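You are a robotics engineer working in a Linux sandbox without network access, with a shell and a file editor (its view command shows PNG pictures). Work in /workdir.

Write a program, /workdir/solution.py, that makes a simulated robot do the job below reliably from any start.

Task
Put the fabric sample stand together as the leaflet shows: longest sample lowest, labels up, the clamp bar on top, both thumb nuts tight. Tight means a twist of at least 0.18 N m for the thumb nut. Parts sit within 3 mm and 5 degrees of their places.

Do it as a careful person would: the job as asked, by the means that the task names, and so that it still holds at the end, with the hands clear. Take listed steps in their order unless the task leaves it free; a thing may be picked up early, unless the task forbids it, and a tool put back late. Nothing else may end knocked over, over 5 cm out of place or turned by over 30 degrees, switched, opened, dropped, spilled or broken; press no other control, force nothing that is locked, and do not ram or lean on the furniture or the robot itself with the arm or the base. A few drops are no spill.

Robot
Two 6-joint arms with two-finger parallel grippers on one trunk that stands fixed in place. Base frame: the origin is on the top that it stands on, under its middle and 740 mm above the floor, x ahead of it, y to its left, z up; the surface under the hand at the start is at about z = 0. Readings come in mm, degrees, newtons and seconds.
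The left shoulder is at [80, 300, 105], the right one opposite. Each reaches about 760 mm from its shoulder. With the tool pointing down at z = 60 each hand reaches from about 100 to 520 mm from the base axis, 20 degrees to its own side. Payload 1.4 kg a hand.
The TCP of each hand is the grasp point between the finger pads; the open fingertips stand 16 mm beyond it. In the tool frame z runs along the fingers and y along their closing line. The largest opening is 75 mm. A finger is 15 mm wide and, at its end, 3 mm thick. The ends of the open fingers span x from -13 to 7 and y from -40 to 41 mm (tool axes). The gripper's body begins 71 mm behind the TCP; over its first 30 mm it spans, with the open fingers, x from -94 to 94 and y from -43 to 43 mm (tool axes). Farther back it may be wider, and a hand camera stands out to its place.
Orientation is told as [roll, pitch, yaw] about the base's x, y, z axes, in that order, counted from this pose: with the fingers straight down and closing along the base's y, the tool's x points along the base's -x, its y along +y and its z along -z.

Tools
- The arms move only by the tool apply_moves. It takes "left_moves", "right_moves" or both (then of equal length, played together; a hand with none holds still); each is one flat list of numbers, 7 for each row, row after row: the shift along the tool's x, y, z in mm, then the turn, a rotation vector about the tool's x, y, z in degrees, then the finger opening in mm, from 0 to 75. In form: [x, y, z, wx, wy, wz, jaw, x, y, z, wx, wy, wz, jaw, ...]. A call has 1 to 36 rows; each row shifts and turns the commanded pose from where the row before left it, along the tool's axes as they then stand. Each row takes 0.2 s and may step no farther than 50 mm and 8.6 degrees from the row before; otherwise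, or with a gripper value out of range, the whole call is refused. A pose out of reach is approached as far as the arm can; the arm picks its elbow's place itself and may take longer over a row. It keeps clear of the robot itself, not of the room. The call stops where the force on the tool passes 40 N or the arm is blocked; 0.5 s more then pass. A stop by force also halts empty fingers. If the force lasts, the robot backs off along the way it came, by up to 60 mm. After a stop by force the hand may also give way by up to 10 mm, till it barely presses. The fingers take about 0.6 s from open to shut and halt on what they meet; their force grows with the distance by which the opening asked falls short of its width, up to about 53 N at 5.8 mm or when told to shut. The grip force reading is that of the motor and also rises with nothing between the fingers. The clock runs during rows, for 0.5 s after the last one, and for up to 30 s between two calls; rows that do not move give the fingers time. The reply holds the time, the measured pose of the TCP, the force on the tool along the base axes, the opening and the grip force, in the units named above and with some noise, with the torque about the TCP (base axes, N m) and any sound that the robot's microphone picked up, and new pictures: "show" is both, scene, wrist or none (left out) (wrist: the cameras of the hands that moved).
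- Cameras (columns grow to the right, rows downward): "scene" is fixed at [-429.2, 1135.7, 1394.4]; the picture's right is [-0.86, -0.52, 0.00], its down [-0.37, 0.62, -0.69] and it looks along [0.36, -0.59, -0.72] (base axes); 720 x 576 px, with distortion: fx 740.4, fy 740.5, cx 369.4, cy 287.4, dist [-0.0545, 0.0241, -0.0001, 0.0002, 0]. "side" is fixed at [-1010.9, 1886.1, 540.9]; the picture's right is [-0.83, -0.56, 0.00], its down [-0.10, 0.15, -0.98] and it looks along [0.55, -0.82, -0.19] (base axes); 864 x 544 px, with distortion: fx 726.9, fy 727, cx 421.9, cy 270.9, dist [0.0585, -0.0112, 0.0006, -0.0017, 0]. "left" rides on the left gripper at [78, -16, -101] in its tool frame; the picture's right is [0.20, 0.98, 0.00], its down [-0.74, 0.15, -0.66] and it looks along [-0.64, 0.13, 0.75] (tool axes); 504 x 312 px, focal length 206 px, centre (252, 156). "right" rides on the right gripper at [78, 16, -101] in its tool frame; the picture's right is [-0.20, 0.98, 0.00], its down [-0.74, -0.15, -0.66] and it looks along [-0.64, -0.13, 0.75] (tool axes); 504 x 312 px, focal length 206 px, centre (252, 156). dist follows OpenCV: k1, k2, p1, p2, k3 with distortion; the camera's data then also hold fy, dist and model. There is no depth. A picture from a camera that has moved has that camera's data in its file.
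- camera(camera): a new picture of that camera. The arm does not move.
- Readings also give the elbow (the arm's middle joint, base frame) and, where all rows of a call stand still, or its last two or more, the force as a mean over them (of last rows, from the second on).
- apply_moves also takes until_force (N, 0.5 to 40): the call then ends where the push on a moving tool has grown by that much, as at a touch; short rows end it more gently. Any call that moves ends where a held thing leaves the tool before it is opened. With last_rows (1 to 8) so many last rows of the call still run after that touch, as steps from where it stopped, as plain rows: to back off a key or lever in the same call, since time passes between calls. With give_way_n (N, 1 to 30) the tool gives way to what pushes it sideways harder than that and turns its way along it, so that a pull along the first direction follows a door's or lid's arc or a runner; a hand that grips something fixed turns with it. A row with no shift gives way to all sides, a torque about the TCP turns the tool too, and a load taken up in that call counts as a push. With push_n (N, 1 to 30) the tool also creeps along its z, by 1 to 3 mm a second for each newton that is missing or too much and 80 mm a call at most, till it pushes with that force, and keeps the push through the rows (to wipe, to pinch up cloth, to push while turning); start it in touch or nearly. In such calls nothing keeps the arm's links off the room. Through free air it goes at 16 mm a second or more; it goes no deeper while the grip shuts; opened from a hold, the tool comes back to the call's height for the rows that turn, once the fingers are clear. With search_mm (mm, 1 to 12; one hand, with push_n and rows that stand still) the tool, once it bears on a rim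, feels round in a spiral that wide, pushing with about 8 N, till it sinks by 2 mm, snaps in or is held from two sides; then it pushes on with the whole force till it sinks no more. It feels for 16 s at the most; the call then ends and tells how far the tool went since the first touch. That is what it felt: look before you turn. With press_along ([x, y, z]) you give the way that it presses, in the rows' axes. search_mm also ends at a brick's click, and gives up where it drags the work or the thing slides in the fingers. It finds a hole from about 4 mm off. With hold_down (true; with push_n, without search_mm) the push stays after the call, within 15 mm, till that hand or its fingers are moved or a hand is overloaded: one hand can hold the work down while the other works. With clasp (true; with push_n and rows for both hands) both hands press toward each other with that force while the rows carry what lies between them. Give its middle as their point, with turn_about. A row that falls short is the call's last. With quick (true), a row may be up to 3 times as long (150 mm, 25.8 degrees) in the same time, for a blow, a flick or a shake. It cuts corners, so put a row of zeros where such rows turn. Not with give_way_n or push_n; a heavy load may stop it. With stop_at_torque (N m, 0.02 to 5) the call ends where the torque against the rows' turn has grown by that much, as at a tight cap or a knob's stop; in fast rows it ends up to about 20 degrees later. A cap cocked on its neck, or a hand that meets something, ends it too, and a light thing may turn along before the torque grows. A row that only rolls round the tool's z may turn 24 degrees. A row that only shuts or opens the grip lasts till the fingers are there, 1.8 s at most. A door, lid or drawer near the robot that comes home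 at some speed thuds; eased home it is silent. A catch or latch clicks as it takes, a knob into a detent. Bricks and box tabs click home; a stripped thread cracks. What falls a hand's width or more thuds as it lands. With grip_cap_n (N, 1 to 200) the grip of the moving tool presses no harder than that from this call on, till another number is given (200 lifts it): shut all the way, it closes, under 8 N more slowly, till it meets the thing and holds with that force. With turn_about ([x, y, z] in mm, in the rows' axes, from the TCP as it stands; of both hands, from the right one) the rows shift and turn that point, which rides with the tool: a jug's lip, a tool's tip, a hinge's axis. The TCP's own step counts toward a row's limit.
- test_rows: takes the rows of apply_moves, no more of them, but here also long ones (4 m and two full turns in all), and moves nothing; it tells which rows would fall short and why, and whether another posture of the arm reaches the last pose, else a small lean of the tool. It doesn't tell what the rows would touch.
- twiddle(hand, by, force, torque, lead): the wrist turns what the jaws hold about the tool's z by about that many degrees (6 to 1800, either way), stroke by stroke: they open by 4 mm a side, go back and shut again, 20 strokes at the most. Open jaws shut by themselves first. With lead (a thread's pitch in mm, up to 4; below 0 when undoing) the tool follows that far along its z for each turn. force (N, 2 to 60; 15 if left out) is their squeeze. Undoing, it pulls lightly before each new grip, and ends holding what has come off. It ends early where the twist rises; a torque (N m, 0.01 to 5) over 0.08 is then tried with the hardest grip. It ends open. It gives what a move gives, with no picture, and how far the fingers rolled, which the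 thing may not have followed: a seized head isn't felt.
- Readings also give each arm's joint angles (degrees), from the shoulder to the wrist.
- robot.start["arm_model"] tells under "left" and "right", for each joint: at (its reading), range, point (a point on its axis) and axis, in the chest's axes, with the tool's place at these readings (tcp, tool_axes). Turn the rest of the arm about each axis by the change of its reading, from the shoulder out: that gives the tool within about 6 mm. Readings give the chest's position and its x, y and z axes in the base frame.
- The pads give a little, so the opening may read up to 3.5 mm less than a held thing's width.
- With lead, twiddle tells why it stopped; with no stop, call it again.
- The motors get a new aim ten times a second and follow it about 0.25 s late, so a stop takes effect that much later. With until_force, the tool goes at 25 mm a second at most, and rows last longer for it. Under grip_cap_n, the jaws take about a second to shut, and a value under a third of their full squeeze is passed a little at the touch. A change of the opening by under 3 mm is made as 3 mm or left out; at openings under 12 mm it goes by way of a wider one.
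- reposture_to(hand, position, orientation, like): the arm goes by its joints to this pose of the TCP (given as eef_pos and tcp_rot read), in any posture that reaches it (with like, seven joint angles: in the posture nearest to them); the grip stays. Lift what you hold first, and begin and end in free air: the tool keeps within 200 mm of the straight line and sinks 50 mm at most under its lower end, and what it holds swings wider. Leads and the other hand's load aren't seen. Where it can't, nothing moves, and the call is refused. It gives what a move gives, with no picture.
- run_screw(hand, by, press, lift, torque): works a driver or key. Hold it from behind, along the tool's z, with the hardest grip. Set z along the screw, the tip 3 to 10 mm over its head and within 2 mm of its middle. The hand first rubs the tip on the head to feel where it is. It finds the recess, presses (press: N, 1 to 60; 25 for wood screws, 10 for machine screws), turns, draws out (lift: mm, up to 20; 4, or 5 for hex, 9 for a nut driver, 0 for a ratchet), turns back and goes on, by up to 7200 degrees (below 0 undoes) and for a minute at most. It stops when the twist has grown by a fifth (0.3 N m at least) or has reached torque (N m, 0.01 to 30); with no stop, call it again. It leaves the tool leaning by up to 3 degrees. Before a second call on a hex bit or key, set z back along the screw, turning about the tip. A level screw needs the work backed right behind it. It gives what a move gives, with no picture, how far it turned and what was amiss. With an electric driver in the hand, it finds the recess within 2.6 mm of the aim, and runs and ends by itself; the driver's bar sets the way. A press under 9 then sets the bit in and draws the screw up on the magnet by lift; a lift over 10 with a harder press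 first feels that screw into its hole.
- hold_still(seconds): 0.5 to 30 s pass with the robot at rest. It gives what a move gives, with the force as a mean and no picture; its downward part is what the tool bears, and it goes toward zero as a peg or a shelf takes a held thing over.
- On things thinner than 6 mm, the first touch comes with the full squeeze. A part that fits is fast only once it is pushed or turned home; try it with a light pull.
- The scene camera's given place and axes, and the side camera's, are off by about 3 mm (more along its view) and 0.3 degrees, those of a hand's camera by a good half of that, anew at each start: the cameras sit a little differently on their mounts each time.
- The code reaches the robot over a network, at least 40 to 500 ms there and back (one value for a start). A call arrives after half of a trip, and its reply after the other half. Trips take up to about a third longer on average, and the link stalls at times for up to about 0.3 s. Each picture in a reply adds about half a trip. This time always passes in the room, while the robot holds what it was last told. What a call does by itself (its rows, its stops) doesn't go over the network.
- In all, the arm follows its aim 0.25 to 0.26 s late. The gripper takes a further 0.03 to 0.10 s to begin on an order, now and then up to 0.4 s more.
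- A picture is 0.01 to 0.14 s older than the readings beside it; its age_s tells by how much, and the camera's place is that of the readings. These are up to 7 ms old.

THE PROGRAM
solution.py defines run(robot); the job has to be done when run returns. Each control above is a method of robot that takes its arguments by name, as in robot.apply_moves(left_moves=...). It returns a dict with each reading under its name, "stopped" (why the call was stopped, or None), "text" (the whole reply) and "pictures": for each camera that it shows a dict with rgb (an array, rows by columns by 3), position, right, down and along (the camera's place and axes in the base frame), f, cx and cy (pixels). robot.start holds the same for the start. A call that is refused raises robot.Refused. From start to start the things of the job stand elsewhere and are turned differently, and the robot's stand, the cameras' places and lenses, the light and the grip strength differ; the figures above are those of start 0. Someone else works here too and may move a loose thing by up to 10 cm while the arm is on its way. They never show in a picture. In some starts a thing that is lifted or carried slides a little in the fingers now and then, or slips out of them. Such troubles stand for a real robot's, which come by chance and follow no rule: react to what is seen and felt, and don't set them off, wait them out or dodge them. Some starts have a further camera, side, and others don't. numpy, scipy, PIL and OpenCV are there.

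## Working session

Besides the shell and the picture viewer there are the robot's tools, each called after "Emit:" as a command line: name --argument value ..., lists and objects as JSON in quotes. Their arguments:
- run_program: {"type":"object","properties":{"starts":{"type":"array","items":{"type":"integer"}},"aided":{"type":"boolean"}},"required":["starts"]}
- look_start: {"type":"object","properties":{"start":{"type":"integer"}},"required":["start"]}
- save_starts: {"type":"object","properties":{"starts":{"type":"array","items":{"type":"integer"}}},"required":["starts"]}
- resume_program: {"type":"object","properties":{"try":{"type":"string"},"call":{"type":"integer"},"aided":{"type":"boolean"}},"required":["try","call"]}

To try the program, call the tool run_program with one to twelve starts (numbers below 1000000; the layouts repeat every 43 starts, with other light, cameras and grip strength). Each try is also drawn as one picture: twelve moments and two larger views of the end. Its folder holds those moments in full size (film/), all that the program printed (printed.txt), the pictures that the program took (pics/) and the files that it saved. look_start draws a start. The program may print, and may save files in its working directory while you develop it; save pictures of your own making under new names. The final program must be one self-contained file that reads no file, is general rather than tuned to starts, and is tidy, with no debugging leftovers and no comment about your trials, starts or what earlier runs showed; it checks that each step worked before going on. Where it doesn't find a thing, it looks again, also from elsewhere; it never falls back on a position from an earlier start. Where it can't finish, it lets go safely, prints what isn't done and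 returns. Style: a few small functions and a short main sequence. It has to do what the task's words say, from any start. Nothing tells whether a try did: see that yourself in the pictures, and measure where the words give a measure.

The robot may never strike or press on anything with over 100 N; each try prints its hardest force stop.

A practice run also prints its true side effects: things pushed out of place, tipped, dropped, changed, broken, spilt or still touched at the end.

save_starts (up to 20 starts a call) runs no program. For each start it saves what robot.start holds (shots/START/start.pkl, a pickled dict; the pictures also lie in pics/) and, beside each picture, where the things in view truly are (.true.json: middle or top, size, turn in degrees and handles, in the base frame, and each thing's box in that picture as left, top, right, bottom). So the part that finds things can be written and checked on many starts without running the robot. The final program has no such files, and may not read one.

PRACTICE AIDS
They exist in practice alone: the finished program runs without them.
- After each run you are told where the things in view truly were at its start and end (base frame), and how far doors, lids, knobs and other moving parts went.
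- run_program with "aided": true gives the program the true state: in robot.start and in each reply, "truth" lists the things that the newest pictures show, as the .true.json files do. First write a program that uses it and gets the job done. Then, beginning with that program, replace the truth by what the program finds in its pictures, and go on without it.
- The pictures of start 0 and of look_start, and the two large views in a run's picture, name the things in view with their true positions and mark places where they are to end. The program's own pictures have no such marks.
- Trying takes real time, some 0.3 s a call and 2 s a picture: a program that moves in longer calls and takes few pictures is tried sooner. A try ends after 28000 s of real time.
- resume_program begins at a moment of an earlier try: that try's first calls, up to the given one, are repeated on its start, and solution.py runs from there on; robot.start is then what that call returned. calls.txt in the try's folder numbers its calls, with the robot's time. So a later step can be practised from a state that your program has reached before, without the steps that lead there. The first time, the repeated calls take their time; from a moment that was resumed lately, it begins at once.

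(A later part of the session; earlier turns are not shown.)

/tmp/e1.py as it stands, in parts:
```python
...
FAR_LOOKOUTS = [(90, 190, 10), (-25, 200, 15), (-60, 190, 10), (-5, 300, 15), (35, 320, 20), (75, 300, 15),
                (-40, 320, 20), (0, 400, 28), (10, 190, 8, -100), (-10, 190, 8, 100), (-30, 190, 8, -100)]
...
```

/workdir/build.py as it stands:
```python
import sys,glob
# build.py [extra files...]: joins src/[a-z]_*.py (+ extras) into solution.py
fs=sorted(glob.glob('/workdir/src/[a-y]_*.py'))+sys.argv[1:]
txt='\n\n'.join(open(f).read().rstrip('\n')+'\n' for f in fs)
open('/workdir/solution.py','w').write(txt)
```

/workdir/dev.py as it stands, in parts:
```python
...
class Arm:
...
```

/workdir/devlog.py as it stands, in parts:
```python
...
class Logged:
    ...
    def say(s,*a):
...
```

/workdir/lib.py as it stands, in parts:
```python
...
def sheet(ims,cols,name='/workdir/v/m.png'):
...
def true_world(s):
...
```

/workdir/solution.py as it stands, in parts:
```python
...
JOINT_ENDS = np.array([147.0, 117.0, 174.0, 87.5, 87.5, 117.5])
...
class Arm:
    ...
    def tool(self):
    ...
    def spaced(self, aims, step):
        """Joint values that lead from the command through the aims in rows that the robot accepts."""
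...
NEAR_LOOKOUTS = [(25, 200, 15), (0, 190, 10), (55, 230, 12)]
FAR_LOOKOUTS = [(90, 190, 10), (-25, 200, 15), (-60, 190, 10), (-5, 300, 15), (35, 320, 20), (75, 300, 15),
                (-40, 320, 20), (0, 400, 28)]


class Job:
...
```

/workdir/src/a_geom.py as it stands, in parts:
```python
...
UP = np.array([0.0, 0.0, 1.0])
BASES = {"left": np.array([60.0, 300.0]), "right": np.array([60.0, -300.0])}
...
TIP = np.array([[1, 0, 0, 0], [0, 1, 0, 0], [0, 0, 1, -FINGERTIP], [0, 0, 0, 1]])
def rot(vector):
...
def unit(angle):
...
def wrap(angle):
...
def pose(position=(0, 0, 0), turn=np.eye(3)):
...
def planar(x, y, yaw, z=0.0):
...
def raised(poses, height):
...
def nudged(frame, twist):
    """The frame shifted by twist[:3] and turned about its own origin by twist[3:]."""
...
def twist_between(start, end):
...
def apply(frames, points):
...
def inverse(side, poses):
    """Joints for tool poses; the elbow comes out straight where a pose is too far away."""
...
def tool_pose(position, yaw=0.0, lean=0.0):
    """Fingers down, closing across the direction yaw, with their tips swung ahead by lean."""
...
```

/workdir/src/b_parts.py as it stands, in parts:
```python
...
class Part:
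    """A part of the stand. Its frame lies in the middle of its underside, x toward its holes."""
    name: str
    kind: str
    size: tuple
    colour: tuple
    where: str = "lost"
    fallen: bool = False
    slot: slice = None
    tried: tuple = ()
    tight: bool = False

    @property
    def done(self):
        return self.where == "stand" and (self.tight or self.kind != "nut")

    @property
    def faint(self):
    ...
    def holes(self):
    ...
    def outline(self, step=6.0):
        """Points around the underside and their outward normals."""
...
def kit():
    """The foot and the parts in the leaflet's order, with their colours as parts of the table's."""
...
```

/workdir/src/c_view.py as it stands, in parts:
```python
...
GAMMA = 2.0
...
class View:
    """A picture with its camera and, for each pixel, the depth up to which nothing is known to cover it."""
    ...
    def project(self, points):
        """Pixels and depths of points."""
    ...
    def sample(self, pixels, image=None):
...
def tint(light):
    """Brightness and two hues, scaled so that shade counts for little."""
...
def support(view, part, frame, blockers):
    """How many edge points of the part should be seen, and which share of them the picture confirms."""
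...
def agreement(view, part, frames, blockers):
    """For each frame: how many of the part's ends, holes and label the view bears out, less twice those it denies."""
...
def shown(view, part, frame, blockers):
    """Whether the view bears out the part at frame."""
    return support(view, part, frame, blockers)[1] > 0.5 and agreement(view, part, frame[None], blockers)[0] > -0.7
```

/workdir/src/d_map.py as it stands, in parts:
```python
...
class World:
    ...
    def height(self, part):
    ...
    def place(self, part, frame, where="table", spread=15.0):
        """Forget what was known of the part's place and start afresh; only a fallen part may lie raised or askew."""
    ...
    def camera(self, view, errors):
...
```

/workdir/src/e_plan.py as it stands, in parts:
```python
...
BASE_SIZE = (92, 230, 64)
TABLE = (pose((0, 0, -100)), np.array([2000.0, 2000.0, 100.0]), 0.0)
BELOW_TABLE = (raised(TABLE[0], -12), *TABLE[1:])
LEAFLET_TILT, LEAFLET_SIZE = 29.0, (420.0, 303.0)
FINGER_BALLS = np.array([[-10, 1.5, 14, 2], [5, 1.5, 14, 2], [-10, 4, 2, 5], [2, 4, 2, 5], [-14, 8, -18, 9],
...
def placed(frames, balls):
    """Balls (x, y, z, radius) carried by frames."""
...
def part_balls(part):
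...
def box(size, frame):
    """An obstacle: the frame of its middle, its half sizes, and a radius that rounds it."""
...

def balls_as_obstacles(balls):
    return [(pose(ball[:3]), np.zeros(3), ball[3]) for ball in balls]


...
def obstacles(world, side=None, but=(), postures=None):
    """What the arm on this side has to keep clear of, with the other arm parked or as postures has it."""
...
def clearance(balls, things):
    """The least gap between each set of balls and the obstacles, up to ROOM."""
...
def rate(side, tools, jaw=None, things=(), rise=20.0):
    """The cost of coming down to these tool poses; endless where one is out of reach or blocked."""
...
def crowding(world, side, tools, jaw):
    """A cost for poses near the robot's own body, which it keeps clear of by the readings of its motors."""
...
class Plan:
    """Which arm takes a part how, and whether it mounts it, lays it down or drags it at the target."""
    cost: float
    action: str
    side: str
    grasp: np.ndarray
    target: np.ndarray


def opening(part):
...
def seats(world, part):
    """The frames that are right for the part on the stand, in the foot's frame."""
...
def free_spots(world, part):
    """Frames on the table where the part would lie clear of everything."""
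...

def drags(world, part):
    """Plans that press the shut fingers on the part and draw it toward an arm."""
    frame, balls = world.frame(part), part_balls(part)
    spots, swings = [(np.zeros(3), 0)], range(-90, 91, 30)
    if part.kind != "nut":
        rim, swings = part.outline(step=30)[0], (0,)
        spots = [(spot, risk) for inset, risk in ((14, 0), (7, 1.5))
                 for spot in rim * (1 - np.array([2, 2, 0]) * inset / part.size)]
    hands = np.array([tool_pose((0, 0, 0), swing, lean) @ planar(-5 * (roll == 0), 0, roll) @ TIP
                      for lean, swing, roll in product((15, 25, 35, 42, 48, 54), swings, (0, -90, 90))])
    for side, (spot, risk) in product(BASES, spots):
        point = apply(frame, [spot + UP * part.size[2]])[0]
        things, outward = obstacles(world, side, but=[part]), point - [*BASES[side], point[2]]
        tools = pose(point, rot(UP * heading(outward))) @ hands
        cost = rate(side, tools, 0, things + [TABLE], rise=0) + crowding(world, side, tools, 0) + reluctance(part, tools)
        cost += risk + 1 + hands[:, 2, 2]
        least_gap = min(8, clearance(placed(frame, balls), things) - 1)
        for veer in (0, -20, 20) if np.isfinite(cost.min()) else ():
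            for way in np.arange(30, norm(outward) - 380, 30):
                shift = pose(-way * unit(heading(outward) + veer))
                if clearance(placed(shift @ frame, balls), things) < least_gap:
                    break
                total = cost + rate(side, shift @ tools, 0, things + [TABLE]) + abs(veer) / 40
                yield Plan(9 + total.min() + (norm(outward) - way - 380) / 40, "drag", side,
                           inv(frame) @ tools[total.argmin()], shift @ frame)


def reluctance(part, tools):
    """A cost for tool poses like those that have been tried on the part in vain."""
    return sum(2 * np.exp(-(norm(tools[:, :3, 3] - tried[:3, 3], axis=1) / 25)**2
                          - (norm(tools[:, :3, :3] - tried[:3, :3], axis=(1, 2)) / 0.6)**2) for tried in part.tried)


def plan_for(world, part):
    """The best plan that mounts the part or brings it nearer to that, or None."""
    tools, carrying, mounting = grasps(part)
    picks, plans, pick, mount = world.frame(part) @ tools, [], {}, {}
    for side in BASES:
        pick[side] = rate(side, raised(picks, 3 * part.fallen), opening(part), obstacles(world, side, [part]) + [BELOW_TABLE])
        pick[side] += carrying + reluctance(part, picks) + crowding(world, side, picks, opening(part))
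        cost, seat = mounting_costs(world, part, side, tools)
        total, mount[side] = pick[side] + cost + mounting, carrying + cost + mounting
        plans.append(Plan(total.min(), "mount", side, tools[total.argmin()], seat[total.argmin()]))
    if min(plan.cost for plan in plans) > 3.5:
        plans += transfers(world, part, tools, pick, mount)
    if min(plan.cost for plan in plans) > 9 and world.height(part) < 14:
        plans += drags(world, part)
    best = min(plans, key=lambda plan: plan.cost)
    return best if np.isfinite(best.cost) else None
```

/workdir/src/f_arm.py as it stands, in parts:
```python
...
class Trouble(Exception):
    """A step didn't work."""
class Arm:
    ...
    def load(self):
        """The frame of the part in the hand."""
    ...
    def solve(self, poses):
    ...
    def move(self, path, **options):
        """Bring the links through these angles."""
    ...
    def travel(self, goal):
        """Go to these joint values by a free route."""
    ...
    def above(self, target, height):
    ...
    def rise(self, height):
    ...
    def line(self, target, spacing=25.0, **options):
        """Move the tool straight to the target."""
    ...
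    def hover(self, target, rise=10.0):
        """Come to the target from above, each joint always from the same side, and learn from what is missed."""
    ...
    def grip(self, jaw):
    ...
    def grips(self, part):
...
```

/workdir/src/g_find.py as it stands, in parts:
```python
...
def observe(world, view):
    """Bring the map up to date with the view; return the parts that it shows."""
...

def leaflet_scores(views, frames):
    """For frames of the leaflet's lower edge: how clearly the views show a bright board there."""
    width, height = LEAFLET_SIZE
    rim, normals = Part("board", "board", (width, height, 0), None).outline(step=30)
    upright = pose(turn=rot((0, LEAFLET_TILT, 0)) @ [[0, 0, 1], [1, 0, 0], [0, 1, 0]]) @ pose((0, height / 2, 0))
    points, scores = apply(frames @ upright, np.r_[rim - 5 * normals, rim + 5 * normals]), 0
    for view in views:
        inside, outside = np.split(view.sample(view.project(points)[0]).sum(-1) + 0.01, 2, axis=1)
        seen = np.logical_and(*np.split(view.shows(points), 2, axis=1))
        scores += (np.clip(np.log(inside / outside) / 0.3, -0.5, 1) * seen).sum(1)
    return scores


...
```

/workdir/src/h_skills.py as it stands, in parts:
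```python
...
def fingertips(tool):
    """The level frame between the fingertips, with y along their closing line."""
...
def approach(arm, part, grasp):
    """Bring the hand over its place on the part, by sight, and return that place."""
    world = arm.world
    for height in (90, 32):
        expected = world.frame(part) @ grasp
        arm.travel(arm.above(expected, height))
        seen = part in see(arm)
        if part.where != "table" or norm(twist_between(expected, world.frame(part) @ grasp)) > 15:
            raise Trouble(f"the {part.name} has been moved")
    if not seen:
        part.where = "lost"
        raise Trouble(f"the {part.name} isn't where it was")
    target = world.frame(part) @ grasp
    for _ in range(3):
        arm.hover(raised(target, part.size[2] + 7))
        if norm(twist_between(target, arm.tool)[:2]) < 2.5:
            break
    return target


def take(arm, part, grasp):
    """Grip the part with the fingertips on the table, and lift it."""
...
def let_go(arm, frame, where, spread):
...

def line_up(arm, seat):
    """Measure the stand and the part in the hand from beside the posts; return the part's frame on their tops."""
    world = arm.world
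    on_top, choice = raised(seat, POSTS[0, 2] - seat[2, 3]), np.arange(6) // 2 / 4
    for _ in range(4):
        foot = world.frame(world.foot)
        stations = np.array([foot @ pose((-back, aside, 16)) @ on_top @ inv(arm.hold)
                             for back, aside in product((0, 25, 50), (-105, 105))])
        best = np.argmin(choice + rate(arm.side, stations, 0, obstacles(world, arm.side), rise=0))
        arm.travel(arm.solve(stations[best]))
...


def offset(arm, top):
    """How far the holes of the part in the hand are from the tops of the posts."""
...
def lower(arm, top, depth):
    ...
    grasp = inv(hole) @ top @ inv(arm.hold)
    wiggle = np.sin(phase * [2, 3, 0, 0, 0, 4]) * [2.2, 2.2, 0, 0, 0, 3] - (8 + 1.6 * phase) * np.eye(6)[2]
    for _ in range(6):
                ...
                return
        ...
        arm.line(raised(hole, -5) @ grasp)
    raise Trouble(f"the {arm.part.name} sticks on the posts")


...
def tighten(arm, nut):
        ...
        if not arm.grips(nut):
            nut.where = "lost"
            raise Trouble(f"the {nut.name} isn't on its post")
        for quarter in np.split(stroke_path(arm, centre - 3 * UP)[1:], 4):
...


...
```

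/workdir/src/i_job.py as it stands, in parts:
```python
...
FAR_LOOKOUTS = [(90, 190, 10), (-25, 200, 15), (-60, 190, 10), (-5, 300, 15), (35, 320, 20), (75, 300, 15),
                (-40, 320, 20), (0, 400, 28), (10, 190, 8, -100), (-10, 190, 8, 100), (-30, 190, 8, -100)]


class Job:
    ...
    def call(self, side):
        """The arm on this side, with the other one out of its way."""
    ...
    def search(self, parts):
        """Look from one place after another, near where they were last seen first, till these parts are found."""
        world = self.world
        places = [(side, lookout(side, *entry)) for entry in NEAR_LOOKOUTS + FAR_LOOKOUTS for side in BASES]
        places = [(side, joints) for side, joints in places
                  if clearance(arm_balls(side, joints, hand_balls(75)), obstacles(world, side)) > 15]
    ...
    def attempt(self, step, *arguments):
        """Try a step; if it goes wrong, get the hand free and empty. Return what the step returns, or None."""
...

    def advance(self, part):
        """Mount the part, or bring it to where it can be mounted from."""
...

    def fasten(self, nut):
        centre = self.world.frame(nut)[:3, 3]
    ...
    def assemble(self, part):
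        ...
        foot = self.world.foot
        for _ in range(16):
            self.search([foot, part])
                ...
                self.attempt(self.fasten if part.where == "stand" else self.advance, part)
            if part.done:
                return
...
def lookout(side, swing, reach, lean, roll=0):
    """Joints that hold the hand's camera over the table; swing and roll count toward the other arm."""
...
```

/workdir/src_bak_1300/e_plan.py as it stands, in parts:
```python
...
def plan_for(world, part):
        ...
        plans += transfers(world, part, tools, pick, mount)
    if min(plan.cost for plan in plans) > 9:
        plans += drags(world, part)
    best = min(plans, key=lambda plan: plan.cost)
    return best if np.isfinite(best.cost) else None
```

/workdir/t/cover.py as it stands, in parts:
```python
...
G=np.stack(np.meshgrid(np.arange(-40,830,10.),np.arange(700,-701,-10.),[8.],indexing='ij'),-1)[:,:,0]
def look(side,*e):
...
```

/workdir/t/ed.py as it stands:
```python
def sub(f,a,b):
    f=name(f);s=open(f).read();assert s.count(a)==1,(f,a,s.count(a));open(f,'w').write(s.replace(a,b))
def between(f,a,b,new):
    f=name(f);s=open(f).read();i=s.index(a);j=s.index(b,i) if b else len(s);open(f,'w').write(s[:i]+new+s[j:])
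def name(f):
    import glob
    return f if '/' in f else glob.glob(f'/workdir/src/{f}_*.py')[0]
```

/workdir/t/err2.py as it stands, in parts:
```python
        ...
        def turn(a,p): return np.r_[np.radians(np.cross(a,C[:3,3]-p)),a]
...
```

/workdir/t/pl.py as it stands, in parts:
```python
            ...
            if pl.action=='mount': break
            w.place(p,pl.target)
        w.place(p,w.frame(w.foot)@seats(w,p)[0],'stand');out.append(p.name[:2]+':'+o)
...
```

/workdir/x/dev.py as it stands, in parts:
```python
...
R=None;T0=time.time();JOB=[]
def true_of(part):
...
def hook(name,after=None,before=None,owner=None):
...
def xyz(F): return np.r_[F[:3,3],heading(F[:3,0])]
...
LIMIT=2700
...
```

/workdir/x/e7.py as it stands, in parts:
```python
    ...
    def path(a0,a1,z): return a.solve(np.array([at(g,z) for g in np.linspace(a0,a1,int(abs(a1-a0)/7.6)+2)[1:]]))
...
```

View /workdir/v/m.png

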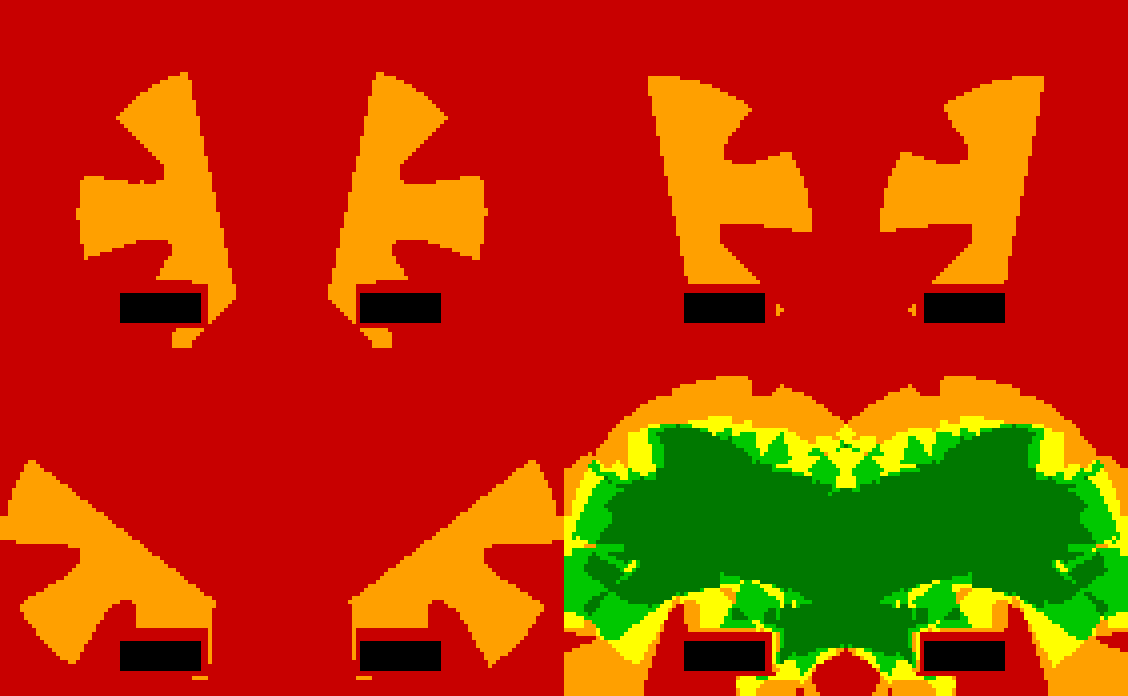

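```bash
cd /workdir && export OMP_NUM_THREADS=1 OPENBLAS_NUM_THREADS=1 && cat > t/cover2.py <<'E'
import sys;sys.path.insert(0,'/workdir/t')
from cover import *
need=np.zeros(G.shape[:2],bool)
for b in BASES.values():
    d=np.abs(G[...,:2]-b)-[45,110];need|=(norm(G[...,:2]-b,axis=-1)<260)&(G[...,0]>60)
for b in BASES.values():
    d=np.abs(G[...,:2]-b)-[45,110];need&=d.max(-1)>22
def cov(e): return sum(cv2.erode(look(s,*e)[0],np.ones((3,3))) for s in BASES)
C=sum(cov(e) for e in NEAR_LOOKOUTS+FAR_LOOKOUTS[:8])
opts={e:cov(e) for e in product(range(-90,61,15),(190,),(12,),(-100,100))}
chosen=[]
for k in range(5):
    e=max(opts,key=lambda e:(np.minimum(C+opts[e],2)**.5)[need].sum());C=C+opts.pop(e);chosen.append(e);print(e,(C[need]==0).sum(),(C[need]==1).sum(),need.sum(),look('right',*e)[1:])
E
python3 t/cover2.py
```

```text
(-60, 190, 12, -100) 140 669 1734 (array([ -60.  ,  -17.01,  103.09,   81.92,    0.  , -100.  ]), np.float64(30.0))
(-30, 190, 12, -100) 99 350 1734 (array([ -30.  ,  -17.01,  103.09,   81.92,   -0.  , -100.  ]), np.float64(30.0))
(-90, 190, 12, -100) 22 251 1734 (array([ -90.  ,  -17.01,  103.09,   81.92,   -0.  , -100.  ]), np.float64(30.0))
(15, 190, 12, -100) 3 122 1734 (array([  15.  ,  -17.01,  103.09,   81.92,   -0.  , -100.  ]), np.float64(30.0))
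(-60, 190, 12, 100) 3 51 1734 (array([-60.  , -17.01, 103.09,  81.92,   0.  , 100.  ]), np.float64(30.0))
```

```bash
cd /workdir && cat > /tmp/e2.py <<'E'
import sys;sys.path.insert(0,'t')
from ed import *
sub('i','''(0, 400, 28), (10, 190, 8, -100), (-10, 190, 8, 100), (-30, 190, 8, -100)]
''','''(0, 400, 28)]
BASE_LOOKOUTS = [(swing, 190, 12, -100) for swing in (15, -30, -60, -90)] + [(-60, 190, 12, 100)]
''')
sub('i','''        places = [(side, lookout(side, *entry)) for entry in NEAR_LOOKOUTS + FAR_LOOKOUTS for side in BASES]
''','''        entries = NEAR_LOOKOUTS + FAR_LOOKOUTS + BASE_LOOKOUTS
        places = [(side, lookout(side, *entry)) for entry in entries for side in BASES]
''')
# --- a sample end for end
sub('c','''    """Whether the view bears out the part at frame."""
    return support(view, part, frame, blockers)[1] > 0.5 and agreement(view, part, frame[None], blockers)[0] > -0.7''',
'''    """Whether the view bears out the part at frame, rather than end for end with its holes in the same places."""
    rival = frame @ planar(part.holes[:, 0].sum(), 0, 180) if part.kind == "sample" and part.where != "stand" else frame
    other, own = agreement(view, part, np.array([rival, frame]), blockers)
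    return support(view, part, frame, blockers)[1] > 0.5 and own > max(-0.7, other - 1)''')
# --- lowering
between('h','    wiggle = np.sin(phase','    raise Trouble(f"the {arm.part.name} sticks','''    wiggle, descent = np.sin(phase * [2, 3, 0, 0, 0, 4]) * [2.2, 2.2, 0, 0, 0, 3], (8 + 1.6 * phase) * np.eye(6)[2]
    for vigour in np.linspace(1, 1.5, 6):
        arm.move(arm.solve(np.array([nudged(hole, twist) for twist in vigour * (wiggle - descent)]) @ grasp))
        arm.line(raised(hole, -23 * vigour) @ grasp, spacing=6)
        if offset(arm, top)[2] < -16:
            arm.line(raised(hole, -depth - 3) @ grasp, spacing=6)
            if offset(arm, top)[2] < 9 - depth:
                return
            break
        arm.line(raised(hole, -9) @ grasp)
''')
# --- drags
between('e','def drags(','    for side, (spot, risk)','''def drags(world, part):
    """Plans that press the shut fingers on a flat part and draw it toward an arm; a flat hand grips it poorly."""
    frame, balls, rim = world.frame(part), part_balls(part), part.outline(step=30)[0]
    spots = [(spot, risk) for inset, risk in ((14, 0), (7, 1))
             for spot in rim * (1 - np.array([2, 2, 0]) * inset / part.size)]
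    leans, rolls = np.array(list(product((15, 25, 35, 42, 54), (0, -90, 90, -105, 105)))).T
    hands = np.array([tool_pose((0, 0, 0), 0, lean) @ planar(-5 * (roll == 0), 0, roll) @ TIP
                      for lean, roll in zip(leans, rolls)])
''')
sub('e','''        cost = rate(side, tools, 0, things + [TABLE], rise=0) + crowding(world, side, tools, 0) + reluctance(part, tools)
        cost += risk + 1 + hands[:, 2, 2]
''','''        cost = rate(side, tools, 0, things + [TABLE], rise=0) + crowding(world, side, tools, 0)
        cost += reluctance(part, tools) + risk + leans / 100 + 8 * (leans > 45)
''')
sub('e','''def reluctance(''','''def turnings(world, nut):
    """Plans that grip a nut in any way that the room allows and set it down as nearly upright as the wrist can."""
    yaws, leans, cants = np.array(list(product(range(0, 360, 15), range(-42, 43, 14), (0, -12, 12, -24, 24)))).T
    hands = np.array([tool_pose((0, 0, 0), yaw, lean) @ pose(turn=rot((cant, 0, 0))) @ raised(TIP, 3)
                      for yaw, lean, cant in zip(yaws, leans, cants)])
    frame, level, jaw = world.frame(nut), hands[cants == 0], opening(nut)
    picks = pose(frame[:3, 3] + UP * nut.size[2] / 2) @ hands
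    lays = raised(free_spots(world, nut)[::7, None], 14) @ level
    ahead, across, along = (nut.axis @ picks[:, :3, :3]).T
    upright = (np.outer(ahead, level[:, 2, 0]) + np.outer(along, level[:, 2, 2])) / np.hypot(ahead, along)[:, None]
    landing = np.interp(upright, np.cos(np.radians([115, 108, 90, 70, 55, 48, 20])), [99, 14, 10, 12, 99, 3, 0])
    for side in BASES:
        things = obstacles(world, side, [nut])
        pick = rate(side, picks, jaw, things + [raised_table(-5)]) + crowding(world, side, picks, jaw)
        pick += reluctance(nut, picks) + (across / 0.3)**4 + (cants / 30)**2
        lay = rate(side, lays, jaw, things + [raised_table(-5)]) + norm(lays[..., :2, 3] - [300, 0], axis=-1) / 200
        total = pick[:, None] + lay.min(0) + landing
        first, second = np.unravel_index(total.argmin(), total.shape)
        yield Plan(9 + total.min(), "turn", side, inv(frame) @ picks[first], lays[lay[:, second].argmin(), second])


def reluctance(''')
sub('e','''    if min(plan.cost for plan in plans) > 9 and world.height(part) < 14:
        plans += drags(world, part)
    best = min(plans, key=lambda plan: plan.cost)
    return best if np.isfinite(best.cost) else None''','''    if min(plan.cost for plan in plans) > 9:
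        plans += turnings(world, part) if part.kind == "nut" else drags(world, part) if world.height(part) < 14 else ()
    best = min(plans, key=lambda plan: plan.cost)
    return best if best.cost < 99 else None''')
sub('e','''        pick[side] = rate(side, raised(picks, 3 * part.fallen), opening(part), obstacles(world, side, [part]) + [BELOW_TABLE])
''','''        things = obstacles(world, side, [part]) + [raised_table(-12)]
        pick[side] = rate(side, raised(picks, 3 * part.fallen), opening(part), things) + 99 * (part.axis[2] < 0.93)
''')
sub('e','''TABLE = (pose((0, 0, -100)), np.array([2000.0, 2000.0, 100.0]), 0.0)
BELOW_TABLE = (raised(TABLE[0], -12), *TABLE[1:])
''','')
sub('e','''def balls_as_obstacles(''','''def table(sunk=0.0):
    return box((4000, 4000, 200), pose((0, 0, -200 - sunk)))


def balls_as_obstacles(''')
s=open(name('e')).read().replace('[TABLE]','[table()]').replace('raised_table(-','table(');open(name('e'),'w').write(s)
sub('e','''    """Which arm takes a part how, and whether it mounts it, lays it down or drags it at the target."""''',
'''    """Which arm takes a part how, and whether it mounts it, lays it down, drags it or turns it over."""''')
sub('b','''    fallen: bool = False
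''','''    fallen: bool = False
    axis: tuple = (0.0, 0.0, 1.0)
''')
# --- the nut's attitude
sub('g','''def leaflet_scores(''','''def brass_within(view, brass, nut, middles, axes):
    """How much more brass than not the view has within the outlines of nuts with these middles and axes."""
    rays = middles - view.camera[:3, 3]
    rays /= norm(rays, axis=-1, keepdims=True)
    across = np.cross(axes, rays)
    sine = norm(across, axis=-1, keepdims=True) + 1e-9
    steps, radius = np.linspace(-0.95, 0.95, 20), nut.size[0] / 2
    reach = nut.size[2] / 2 * sine + radius * np.abs((axes * rays).sum(-1, keepdims=True)) * np.sqrt(1 - steps**2)
    chords = middles[:, None] + radius * steps[:, None] * (across / sine)[:, None]
    points = chords[:, :, None] + (reach[..., None] * steps)[..., None] * np.cross(rays, across / sine)[:, None, None]
    return (view.sample(view.project(points)[0], brass).mean(2) * reach).mean(1)


def attitude(views, nut, middle):
    """The middle of a nut and the direction of its closed top, by its outlines and its hole; or None."""
    brasses = [(np.clip((tint(view.image) @ [0, 1, -1] - 0.45) / 0.12, -1, 1) * (view.free > 9000)).astype(np.float32)
               for view in views]
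    heights = np.linspace(0.001, 0.999, 400)
    axes = np.array([unit(137.5 * k) * np.sqrt(1 - height**2) + UP * height for k, height in enumerate(heights)])
    shifts, axis = np.array(list(product(range(-3, 4), repeat=3))), UP

    def scores(middles, axes):
        return sum(brass_within(*pair, nut, *np.broadcast_arrays(middles, axes)) for pair in zip(views, brasses))

    for step in (6, 2.5, 1, 0.5, 0.25):
        middle = middle + step * shifts[scores(middle + step * shifts, axis).argmax()]
        axis = axes[scores(middle, axes).argmax()] if step < 3 else axis
    face, closed = shifts[shifts[:, 2] == 0] @ np.linalg.svd(axis[None])[2][::-1] * 1.5, 0.0
    for view in views:
        facing = axis @ (view.camera[:3, 3] - middle) / norm(view.camera[:3, 3] - middle)
        light = view.sample(view.project(middle + np.sign(facing) * axis * nut.size[2] / 2 + face)[0]).sum(-1)
        closed += facing * np.clip(light.min() / np.median(light) - 0.55, -0.3, 0.3)
    return (middle, axis * np.sign(closed)) if scores(middle[None], axis)[0] > 5 * len(views) else None


def leaflet_scores(''')
sub('h','''    target = world.frame(part) @ grasp
    for _ in range(3):
        arm.hover(raised(target, part.size[2] + 7))
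        if norm(twist_between(target, arm.tool)[:2]) < 2.5:
            break
    return target
''','''    return poise(arm, world.frame(part) @ grasp, part.size[2] + 7)


def poise(arm, target, height):
    """Bring the hand to rest right over the target, and return that."""
    for _ in range(3):
        arm.hover(raised(target, height))
        if norm(twist_between(target, arm.tool)[:2]) < 2.5:
            break
    return target
''')
sub('h','''def line_up(''','''def turn(arm, nut, grasp, release):
    """Grip a nut that lies badly, and let it go with the tool at release, so that it tips onto a better face."""
    arm.jaw, target = opening(nut), arm.world.frame(nut) @ grasp
    nut.tried += (target,)
    arm.travel(arm.above(target, 50))
    arm.line(poise(arm, target, 28), spacing=5)
    arm.grip(0)
    if not arm.grips(nut):
        raise Trouble(f"the fingers didn't close on the {nut.name} as they should")
    arm.part, arm.hold, nut.where, nut.tried = nut, inv(grasp), "hand", ()
    arm.rise(40)
    arm.travel(arm.above(release, 40))
    arm.line(raised(release, 12))
    arm.line(raised(release, -4), spacing=5)
    let_go(arm, planar(*fingertips(arm.tool)[:2, 3], 0), "table", 10.0)
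    arm.rise(40)


def line_up(''')
sub('h','''            nut.where = "lost"
            raise Trouble(f"the {nut.name} isn't on its post")''','''            nut.fallen = True
            arm.world.place(nut, pose(centre), "lost")
            raise Trouble(f"the {nut.name} isn't on its post")''')
between('i','    def advance(','    def fasten(','''    def inspect(self, nut):
        """Look at a nut from three sides to learn how it lies."""
        world, views = self.world, []
        yaws, leans = np.array(list(product(range(0, 360, 15), (0, 15, 30, 40)))).T
        middle = world.frame(nut)[:3, 3] + UP * nut.size[2] / 2
        tools = np.array([tool_pose(middle + 65 * UP, yaw, lean) for yaw, lean in zip(yaws, leans)])
        costs = {side: rate(side, tools, 75, obstacles(world, side), 0) + ((leans - 25) / 20)**2 for side in BASES}
        arm = self.call(min(BASES, key=lambda side: np.sort(costs[side])[8]))
        arm.jaw = 75.0
        while len(views) < 3 and np.isfinite(costs[arm.side].min()):
            best = costs[arm.side].argmin()
            costs[arm.side] += 8 * np.exp(-(wrap(yaws - yaws[best]) / 50)**2)
            arm.travel(arm.solve(tools[best]))
            views.append(arm.look())
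            observe(world, views[-1])
        found = attitude(views, nut, middle) if views else None
        if found is None:
            nut.where = "lost"
            raise Trouble(f"the {nut.name} isn't where it was")
        middle, nut.axis = found
        nut.fallen = middle[2] > 12
        world.place(nut, pose(middle - UP * nut.size[2] / 2), spread=3.0)

    def advance(self, part, again):
        """Mount the part, or bring it to where it can be mounted from."""
        if again and part.kind == "nut":
            self.inspect(part)
        plan = plan_for(self.world, part)
        if plan is None:
            part.where = "lost"
            raise Trouble(f"neither arm can get at the {part.name}")
        arm = self.call(plan.side)
        if plan.action in ("drag", "turn"):
            return (drag if plan.action == "drag" else turn)(arm, part, plan.grasp, plan.target)
        take(arm, part, plan.grasp)
        (mount if plan.action == "mount" else lay)(arm, plan.target)

''')
between('i','        for _ in range(16):','            if part.done','''        for attempt in range(16):
            self.search([foot, part])
            if "lost" not in (foot.where, part.where):
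                self.attempt(*((self.fasten, part) if part.where == "stand" else (self.advance, part, attempt > 0)))
''')
E
python3 /tmp/e2.py && export OMP_NUM_THREADS=1 OPENBLAS_NUM_THREADS=1 && cat > t/att.py <<'E'
import sys;sys.path.insert(0,'/workdir')
from lib import *
def get(d,n):
    x=pickle.load(open(f'runs/{d}/o{n:04d}.pkl','rb'))['view'];pic=x['picture'];pic['rgb']=cv2.imdecode(pic['rgb'],-1)
    v=View(x['name'],pic);v.camera=x['camera'];f=cv2.imdecode(x['free'],-1);v.free=np.float32(f)*(1e4 if f.dtype==np.uint8 else 1);return v
nut=kit()[-1]
if __name__=='__main__':
  for d,ns,c in (('033_start338',(265,278,291),(150,180,8)),('033_start338',(291,313,326),(140,190,8)),('033_start338',(302,313,326),(140,190,8)),('033_start338',(244,246),(120,240,8)),('033_start338',(517,528),(440,-76,8)),('027_start147',(180,182,191),(250,13,8))):
    V=[get(d,n) for n in ns];t=time.time();print(attitude(V,nut,np.array(c,float)),round(time.time()-t,1))
    u=V[0].project(np.array(c,float)[None])[0];T=tint(V[0].image)@[0,1,-1];print('  brass',np.percentile(cv2.getRectSubPix(np.float32(T),(50,50),tuple(u[0])),[5,30,50,70,80,90,98]))
E
python3 t/att.py; python3 t/pl.py 37 1 34 18 40 22
```

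```text
(array([147.25, 187.75,  11.  ]), array([ 0.26, -0.97, -0.02])) 0.9
  brass [0.11 0.15 0.21 0.93 0.95 0.98 1.01]
(array([148. , 186. ,  12.5]), array([ 0.38, -0.92, -0.07])) 0.8
  brass [0.1  0.12 0.21 0.85 0.9  0.93 0.97]
(array([147.5 , 186.25,  12.5 ]), array([ 0.34, -0.93,  0.11])) 0.8
  brass [0.15 0.17 0.19 0.2  0.42 0.94 0.99]
(array([134.75, 256.25, -21.25]), array([-0.78,  0.07,  0.63])) 0.5
  brass [0.1  0.12 0.13 0.19 0.74 0.92 0.95]
(array([440.5 , -80.25,  14.25]), array([ 0.26, -0.97, -0.02])) 0.4
  brass [0.18 0.22 0.23 0.5  0.92 0.98 1.01]
(array([253.5 ,   7.5 , -22.75]), array([ 0.21, -0.06,  0.98])) 0.8
  brass [0.06 0.08 0.6  0.88 0.93 1.09 1.37]Traceback (most recent call last):
  File "/workdir/t/pl.py", line 10, in <module>
    o+=f'{pl.side[0]}{pl.cost:.1f}'+dict(mount='',lay='>',drag='~')[pl.action]
                                    ~~~~~~~~~~~~~~~~~~~~~~~~~~~~~~~^^^^^^^^^^^
KeyError: 'turn'
```

```bash
cd /workdir && cat > /tmp/e3.py <<'E'
import sys;sys.path.insert(0,'t')
from ed import *
sub('g','''    rays /= norm(rays, axis=-1, keepdims=True)
    across''','''    ranges = norm(rays, axis=-1)
    rays /= ranges[:, None]
    across''')
sub('g','''brass).mean(2) * reach).mean(1)''','''brass).mean(2) * reach).mean(1) * (180 / ranges)**2''')
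sub('g','''    brasses = [(np.clip((tint(view.image) @ [0, 1, -1] - 0.45) / 0.12, -1, 1) * (view.free > 9000)).astype(np.float32)
               for view in views]
''','''    hues = [norm((tint(view.image) - tint(np.array(nut.colour)**GAMMA))[..., 1:], axis=-1) for view in views]
    brasses = [np.float32(np.clip((0.33 - hue) / 0.1, -1, 1) * (view.free > 9000)) for view, hue in zip(views, hues)]
''')
E
python3 /tmp/e3.py; sed -i "s/drag='~')/drag='~',turn='@')/; s/w.place(p,pl.target)/w.place(p,pl.target if pl.action!='turn' else pose(fingertips(pl.target)[:3,3]))/" t/pl.py; export OMP_NUM_THREADS=1 OPENBLAS_NUM_THREADS=1; python3 t/att.py | grep -v brass; python3 t/pl.py 37 1 34 18 40 22; cat > t/turnpl.py <<'E'
import sys;sys.path.insert(0,'/workdir')
from lib import *
w=true_world(37)
for p in w.parts[1:9]: w.place(p,w.frame(w.foot)@seats(w,p)[0],'stand')
def desc(T): return apply(T,[[0,0,16]])[0].round(),'z',T[:3,2].round(2),'y',T[:3,1].round(2)
n=w.parts[-1];t=time.time();pl=plan_for(w,n);print(pl.action,pl.side,round(pl.cost,1),desc(w.frame(n)@pl.grasp),inverse(pl.side,w.frame(n)@pl.grasp).round(),desc(pl.target),round(time.time()-t,1))
rng=np.random.default_rng(0)
for k in range(24):
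    xy=rng.uniform([130,-550],[560,550]);n.axis=unit(rng.uniform(0,360)) if k%3 else -UP
    w.place(n,planar(*xy,0))
    if clearance(placed(w.frame(n),part_balls(n)),obstacles(w,but=[n]))<3: continue
    n.fallen=True;w.place(n,planar(*xy,0,5*(k%3>0)))
    pl=plan_for(w,n)
    if pl is None: print(xy.round(),n.axis.round(1),None);continue
    a=pl.target[:3,:3]@(w.frame(n)@pl.grasp)[:3,:3].T@n.axis
    print(xy.round(),n.axis.round(1),pl.action,pl.side,round(pl.cost,1),'after',round(np.degrees(np.arccos(a[2]))),inverse(pl.side,w.frame(n)@pl.grasp).round(),inverse(pl.side,pl.target).round())
E
python3 t/turnpl.py | sed 's/  */ /g; s/\. / /g'
```

```text
(array([148. , 187. ,  12.5]), array([ 0.38, -0.92, -0.07])) 0.7
(array([148.25, 185.25,  13.5 ]), array([ 0.26, -0.97, -0.02])) 0.8
(array([147.75, 186.5 ,  12.  ]), array([ 0.38, -0.92, -0.07])) 0.9
(array([124.75, 241.  ,  10.  ]), array([-0.14, -0.24,  0.96])) 0.6
(array([440.5 , -80.25,  14.75]), array([ 0.26, -0.97, -0.02])) 0.6
None 0.6
37 20 na:r0.9 te:l0.6 gr:l3.3>r0.8 ye:r0.8 re:l0.4 be:r3.0>l0.4 gr:r1.4 cl:l0.7 fi:l0.6 se:l11.7@l0.2 10
1 -30 na:r0.7 te:r0.7 gr:l1.2 ye:r3.3>l0.9 re:l0.9 be:r3.2>r0.4 gr:r3.5>l1.1 cl:r0.8 fi:r1.4 se:l0.6 10
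34 -152 na:r0.7 te:l3.2>r0.4 gr:l4.9>r0.6 ye:r0.2 re:r0.3 be:r21.9~r0.5 gr:r3.2>r0.5 cl:r9.9~r0.6 fi:r0.8 se:r0.1 26
18 -152 na:r1.2 te:r0.4 gr:l3.0>r0.4 ye:r0.3 re:r0.2 be:r11.7~r3.3>r0.4 gr:r2.5 cl:r0.7 fi:r1.1 se:r0.1 19
40 -81 na:r4.3>r0.8 te:r0.3 gr:r3.5 ye:r0.4 re:r0.2 be:r12.2~r3.3>r0.5 gr:r0.3 cl:r2.6 fi:l0.7 se:r0.6 17
22 -180 na:r0.5 te:l3.4>r0.4 gr:l2.9>r0.3 ye:r3.2>r0.4 re:r0.6 be:r10.1~r1.1 gr:r0.2 cl:r3.2 fi:r0.2 se:r0.5 18
turn left 11.7 (array([125., 242., 6.]), 'z', array([-0.65, 0.17, -0.74]), 'y', array([0.26, 0.97, 0 ])) [-25 21 130 71 -6 7.] (array([341., -74., 11.]), 'z', array([ 0.41, 0.23, -0.88]), 'y', array([ 0.5 , -0.87, 0 ])) 3.1
[ 404 -253.] [-0 -0 -1.] turn right 21.8 after 96 [ 19 3 133 13 -30 -40.] [ 15 35 101 58 40 -70.]
[ 148 -532.] [ 0.4 -0.9 0 ] turn right 24.8 after 90 [-59 -29 156 15 -20 -24.] [ 49 5 130 15 -31 -41.]
[364 479.] [-0 -0 -1.] turn left 21.8 after 96 [ 19 6 129 19 34 48.] [-16 30 110 64 -36 54.]
[ 481 -547.] [ 0.6 -0.8 0 ] turn right 21.3 after 89 [-19 35 90 26 -39 -25.] [ 49 5 130 15 -31 -41.]
[144 253.] [0.5 0.9 0 ] turn left 14.2 after 27 [ 17 13 139 67 -18 21.] [-54 29 92 31 4 8.]
[259 -85.] [1 0.2 0 ] turn right 10.2 after 22 [ 34 38 88 78 15 -31.] [ 49 5 130 15 -31 -41.]
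[183 188.] [-0.6 -0.8 0 ] turn right 9.6 after 21 [ 79 28 101 11 -13 -14.] [ 21 36 90 66 25 -63.]
[ 395 -128.] [-0 -0 -1.] turn left 21.7 after 96 [-56 37 87 17 17 20.] [-16 30 110 64 -36 54.]
[559 529.] [-0.4 -0.9 0 ] turn left 9.8 after 21 [19 42 77 27 26 33.] [-68 52 62 71 28 -81.]
[410 207.] [-0.8 0.6 0 ] turn left 9.8 after 21 [ -6 3 133 10 -25 -31.] [-68 52 62 71 28 -81.]
[188 244.] [-0 -0 -1.] turn right 21.7 after 96 [77 39 85 14 -1 -2.] [ 15 35 101 58 40 -70.]
[ 356 -209.] [-1 0.1 0 ] turn right 9.9 after 21 [ 20 -3 133 24 -9 -18.] [ 15 35 101 58 40 -70.]
[512 477.] [-0.6 0.8 0 ] turn left 9.9 after 21 [ 31 42 74 52 -41 -72.] [-68 52 62 71 28 -81.]
[ 376 -196.] [-0 -0 -1.] turn left 21.7 after 96 [-57 45 73 19 -2 -2.] [-16 30 110 64 -36 54.]
[ 386 -178.] [-0.8 0.6 0 ] turn left 9.7 after 21 [-58 43 76 20 8 9.] [-68 52 62 71 28 -81.]
[ 513 -300.] [-0.7 -0.7 0 ] turn right 9.7 after 20 [ -9 25 103 24 33 46.] [ 21 36 90 66 25 -63.]
[166 366.] [-0 -0 -1.] turn left 22.5 after 96 [ 6 23 126 71 14 -16.] [-63 31 93 34 37 55.]
[ 468 -287.] [ 0.7 -0.7 0 ] turn right 11.3 after 35 [ -9 45 70 70 18 -36.] [ 49 5 130 15 -31 -41.]
[ 155 -180.] [0.6 0.8 0 ] turn right 9.5 after 21 [ 55 18 120 70 -2 4.] [ 49 5 130 15 -31 -41.]
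[324 326.] [-0 -0 -1.] turn left 22.0 after 96 [ 25 -1 134 42 -42 -83.] [-16 30 110 64 -36 54.]
[ 229 -493.] [-0.8 0.6 0 ] turn right 10.7 after 20 [-53 -15 143 26 10 20.] [ 15 35 101 58 40 -70.]
[ 215 -450.] [-0.9 -0.5 0 ] turn right 10.2 after 20 [-56 -10 137 51 28 86.] [ 15 35 101 58 40 -70.]
```

```bash
cd /workdir && export OMP_NUM_THREADS=1 OPENBLAS_NUM_THREADS=1; cat > /tmp/a.py <<'E'
import sys;sys.path.insert(0,'/workdir/t')
from att import *
L=pickle.load(open('runs/027_start147/log.pkl','rb'));print([t for t in L[182]['reply']['truth'] if 'nut' in t['name']])
ims=[]
for d,n,c in (('027_start147',180,(250,13,8)),('027_start147',182,(250,13,8)),('033_start338',278,(148,185,14)),('033_start338',313,(148,185,14))):
    v=get(d,n);u=tuple(v.project(np.array([c],float))[0][0]);t=tint(v.image);hue=norm((t-tint(np.array(nut.colour)**GAMMA))[...,1:],axis=-1)
    for im in (v.picture['rgb'],np.uint8(np.clip((0.33-hue)/0.1,-1,1)*127+127),np.uint8(np.clip((-t[...,2]-0.3)/.1,-1,1)*127+127)):
        im=cv2.resize(cv2.getRectSubPix(im,(80,80),u),None,fx=2,fy=2);ims.append(im if im.ndim==3 else np.dstack([im]*3))
sheet(ims,6)
E
python3 /tmp/a.py | cut -c1-500
```

```text
[{'name': 'thumb nut', 'centre': [456.0, -81.0, 100.0], 'size': [27.0, 27.0, 17.0], 'yaw': 13.0, 'tilt': 0, 'foot_top_z': [92.0, 109.0]}, {'name': 'thumb nut', 'centre': [252.0, 15.0, 14.0], 'size': [27.0, 27.0, 17.0], 'yaw': 71.0, 'tilt': 148, 'foot_top_z': [-3.0, 30.0]}]
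```

View /workdir/v/m.png

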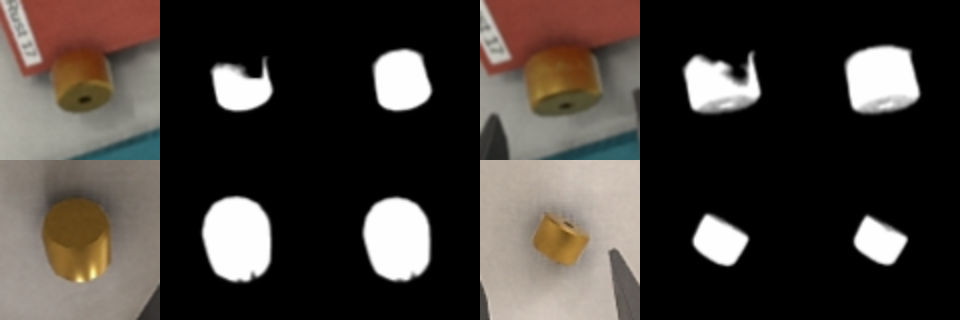

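```bash
cd /workdir && cat > /tmp/e4.py <<'E'
import sys;sys.path.insert(0,'t')
from ed import *
between('g','    hues = [norm','    heights = np','''    brasses = [np.clip(-10 * tint(view.image)[..., 2] - 3.3, -1, 1) * (view.free > 9000) for view in views]
''')
E
python3 /tmp/e4.py; export OMP_NUM_THREADS=1 OPENBLAS_NUM_THREADS=1; python3 t/att.py | grep -v brass
cat > x/exp_drop.py <<'E'
import os
RNG=np.random.default_rng(int(os.getcwd().split('start')[-1]))
BUDGET={};FUSE=[None];LIMIT=3300
_take=take
def take(arm,part,grasp):
    left=BUDGET.setdefault(part.name,2 if part.kind=='nut' else int(RNG.random()<0.45))
    FUSE[0]=int(RNG.integers(3,55)) if left else None
    _take(arm,part,grasp)
_play=Arm.play
def play(arm,aims,step=45.0,rest=1):
    if arm.part and FUSE[0] is not None:
        rows=arm.spaced(np.clip([*aims,*[aims[-1]]*rest],-JOINT_ENDS,JOINT_ENDS),step)
        if len(rows)>FUSE[0]:
            k,FUSE[0]=FUSE[0],None;BUDGET[arm.part.name]-=1
            _play(arm,rows[:max(k,1)],step,0)
            if arm.part.kind=='nut' and arm.tool[2,3]>110 and RNG.random()<0.8:
                _play(arm,[arm.aim+[0,0,0,-RNG.uniform(0,30),RNG.uniform(-50,50),0]])
            R.say('DROP',arm.part.name,xyz(arm.load))
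            arm.jaw=70.;_play(arm,[arm.aim],rest=3);arm.jaw=0.
            R.say('   fell',true_of(arm.part));R.troubles-=1
            arm.reply=dict(arm.reply);arm.reply[arm.side+'_width']=0.;arm.jaw=70.
            raise Trouble('dropped '+arm.part.name[:5])
        FUSE[0]-=len(rows)
    _play(arm,aims,step,rest)
Arm.play=play
def tighten(arm,nut):
    nut.tight=True;R.say('SKIP tighten',true_of(nut))
E
cat >> x/dev.py <<'E'
hook('attitude',lambda r,v,n,m:R.say('  ATTITUDE',len(v),r and (r[0],(r[1]*10).round()),true_of(n)))
E
python3 build.py x/dev.py x/exp_drop.py && python3 -c "import ast;ast.parse(open('solution.py').read())"
```

```text
(array([147.75, 186.75,  12.5 ]), array([ 0.3 , -0.94, -0.15])) 0.7
(array([148.75, 185.25,  13.25]), array([ 0.26, -0.97, -0.02])) 0.6
(array([147.75, 186.25,  12.25]), array([ 0.38, -0.92, -0.07])) 0.8
(array([129.  , 247.75,  -3.  ]), array([-0.14, -0.24,  0.96])) 0.5
(array([441.  , -79.5 ,  13.25]), array([ 0.26, -0.97, -0.02])) 0.5
(array([253.75,   8.25,  -2.  ]), array([-0.46,  0.35, -0.82])) 0.8
```

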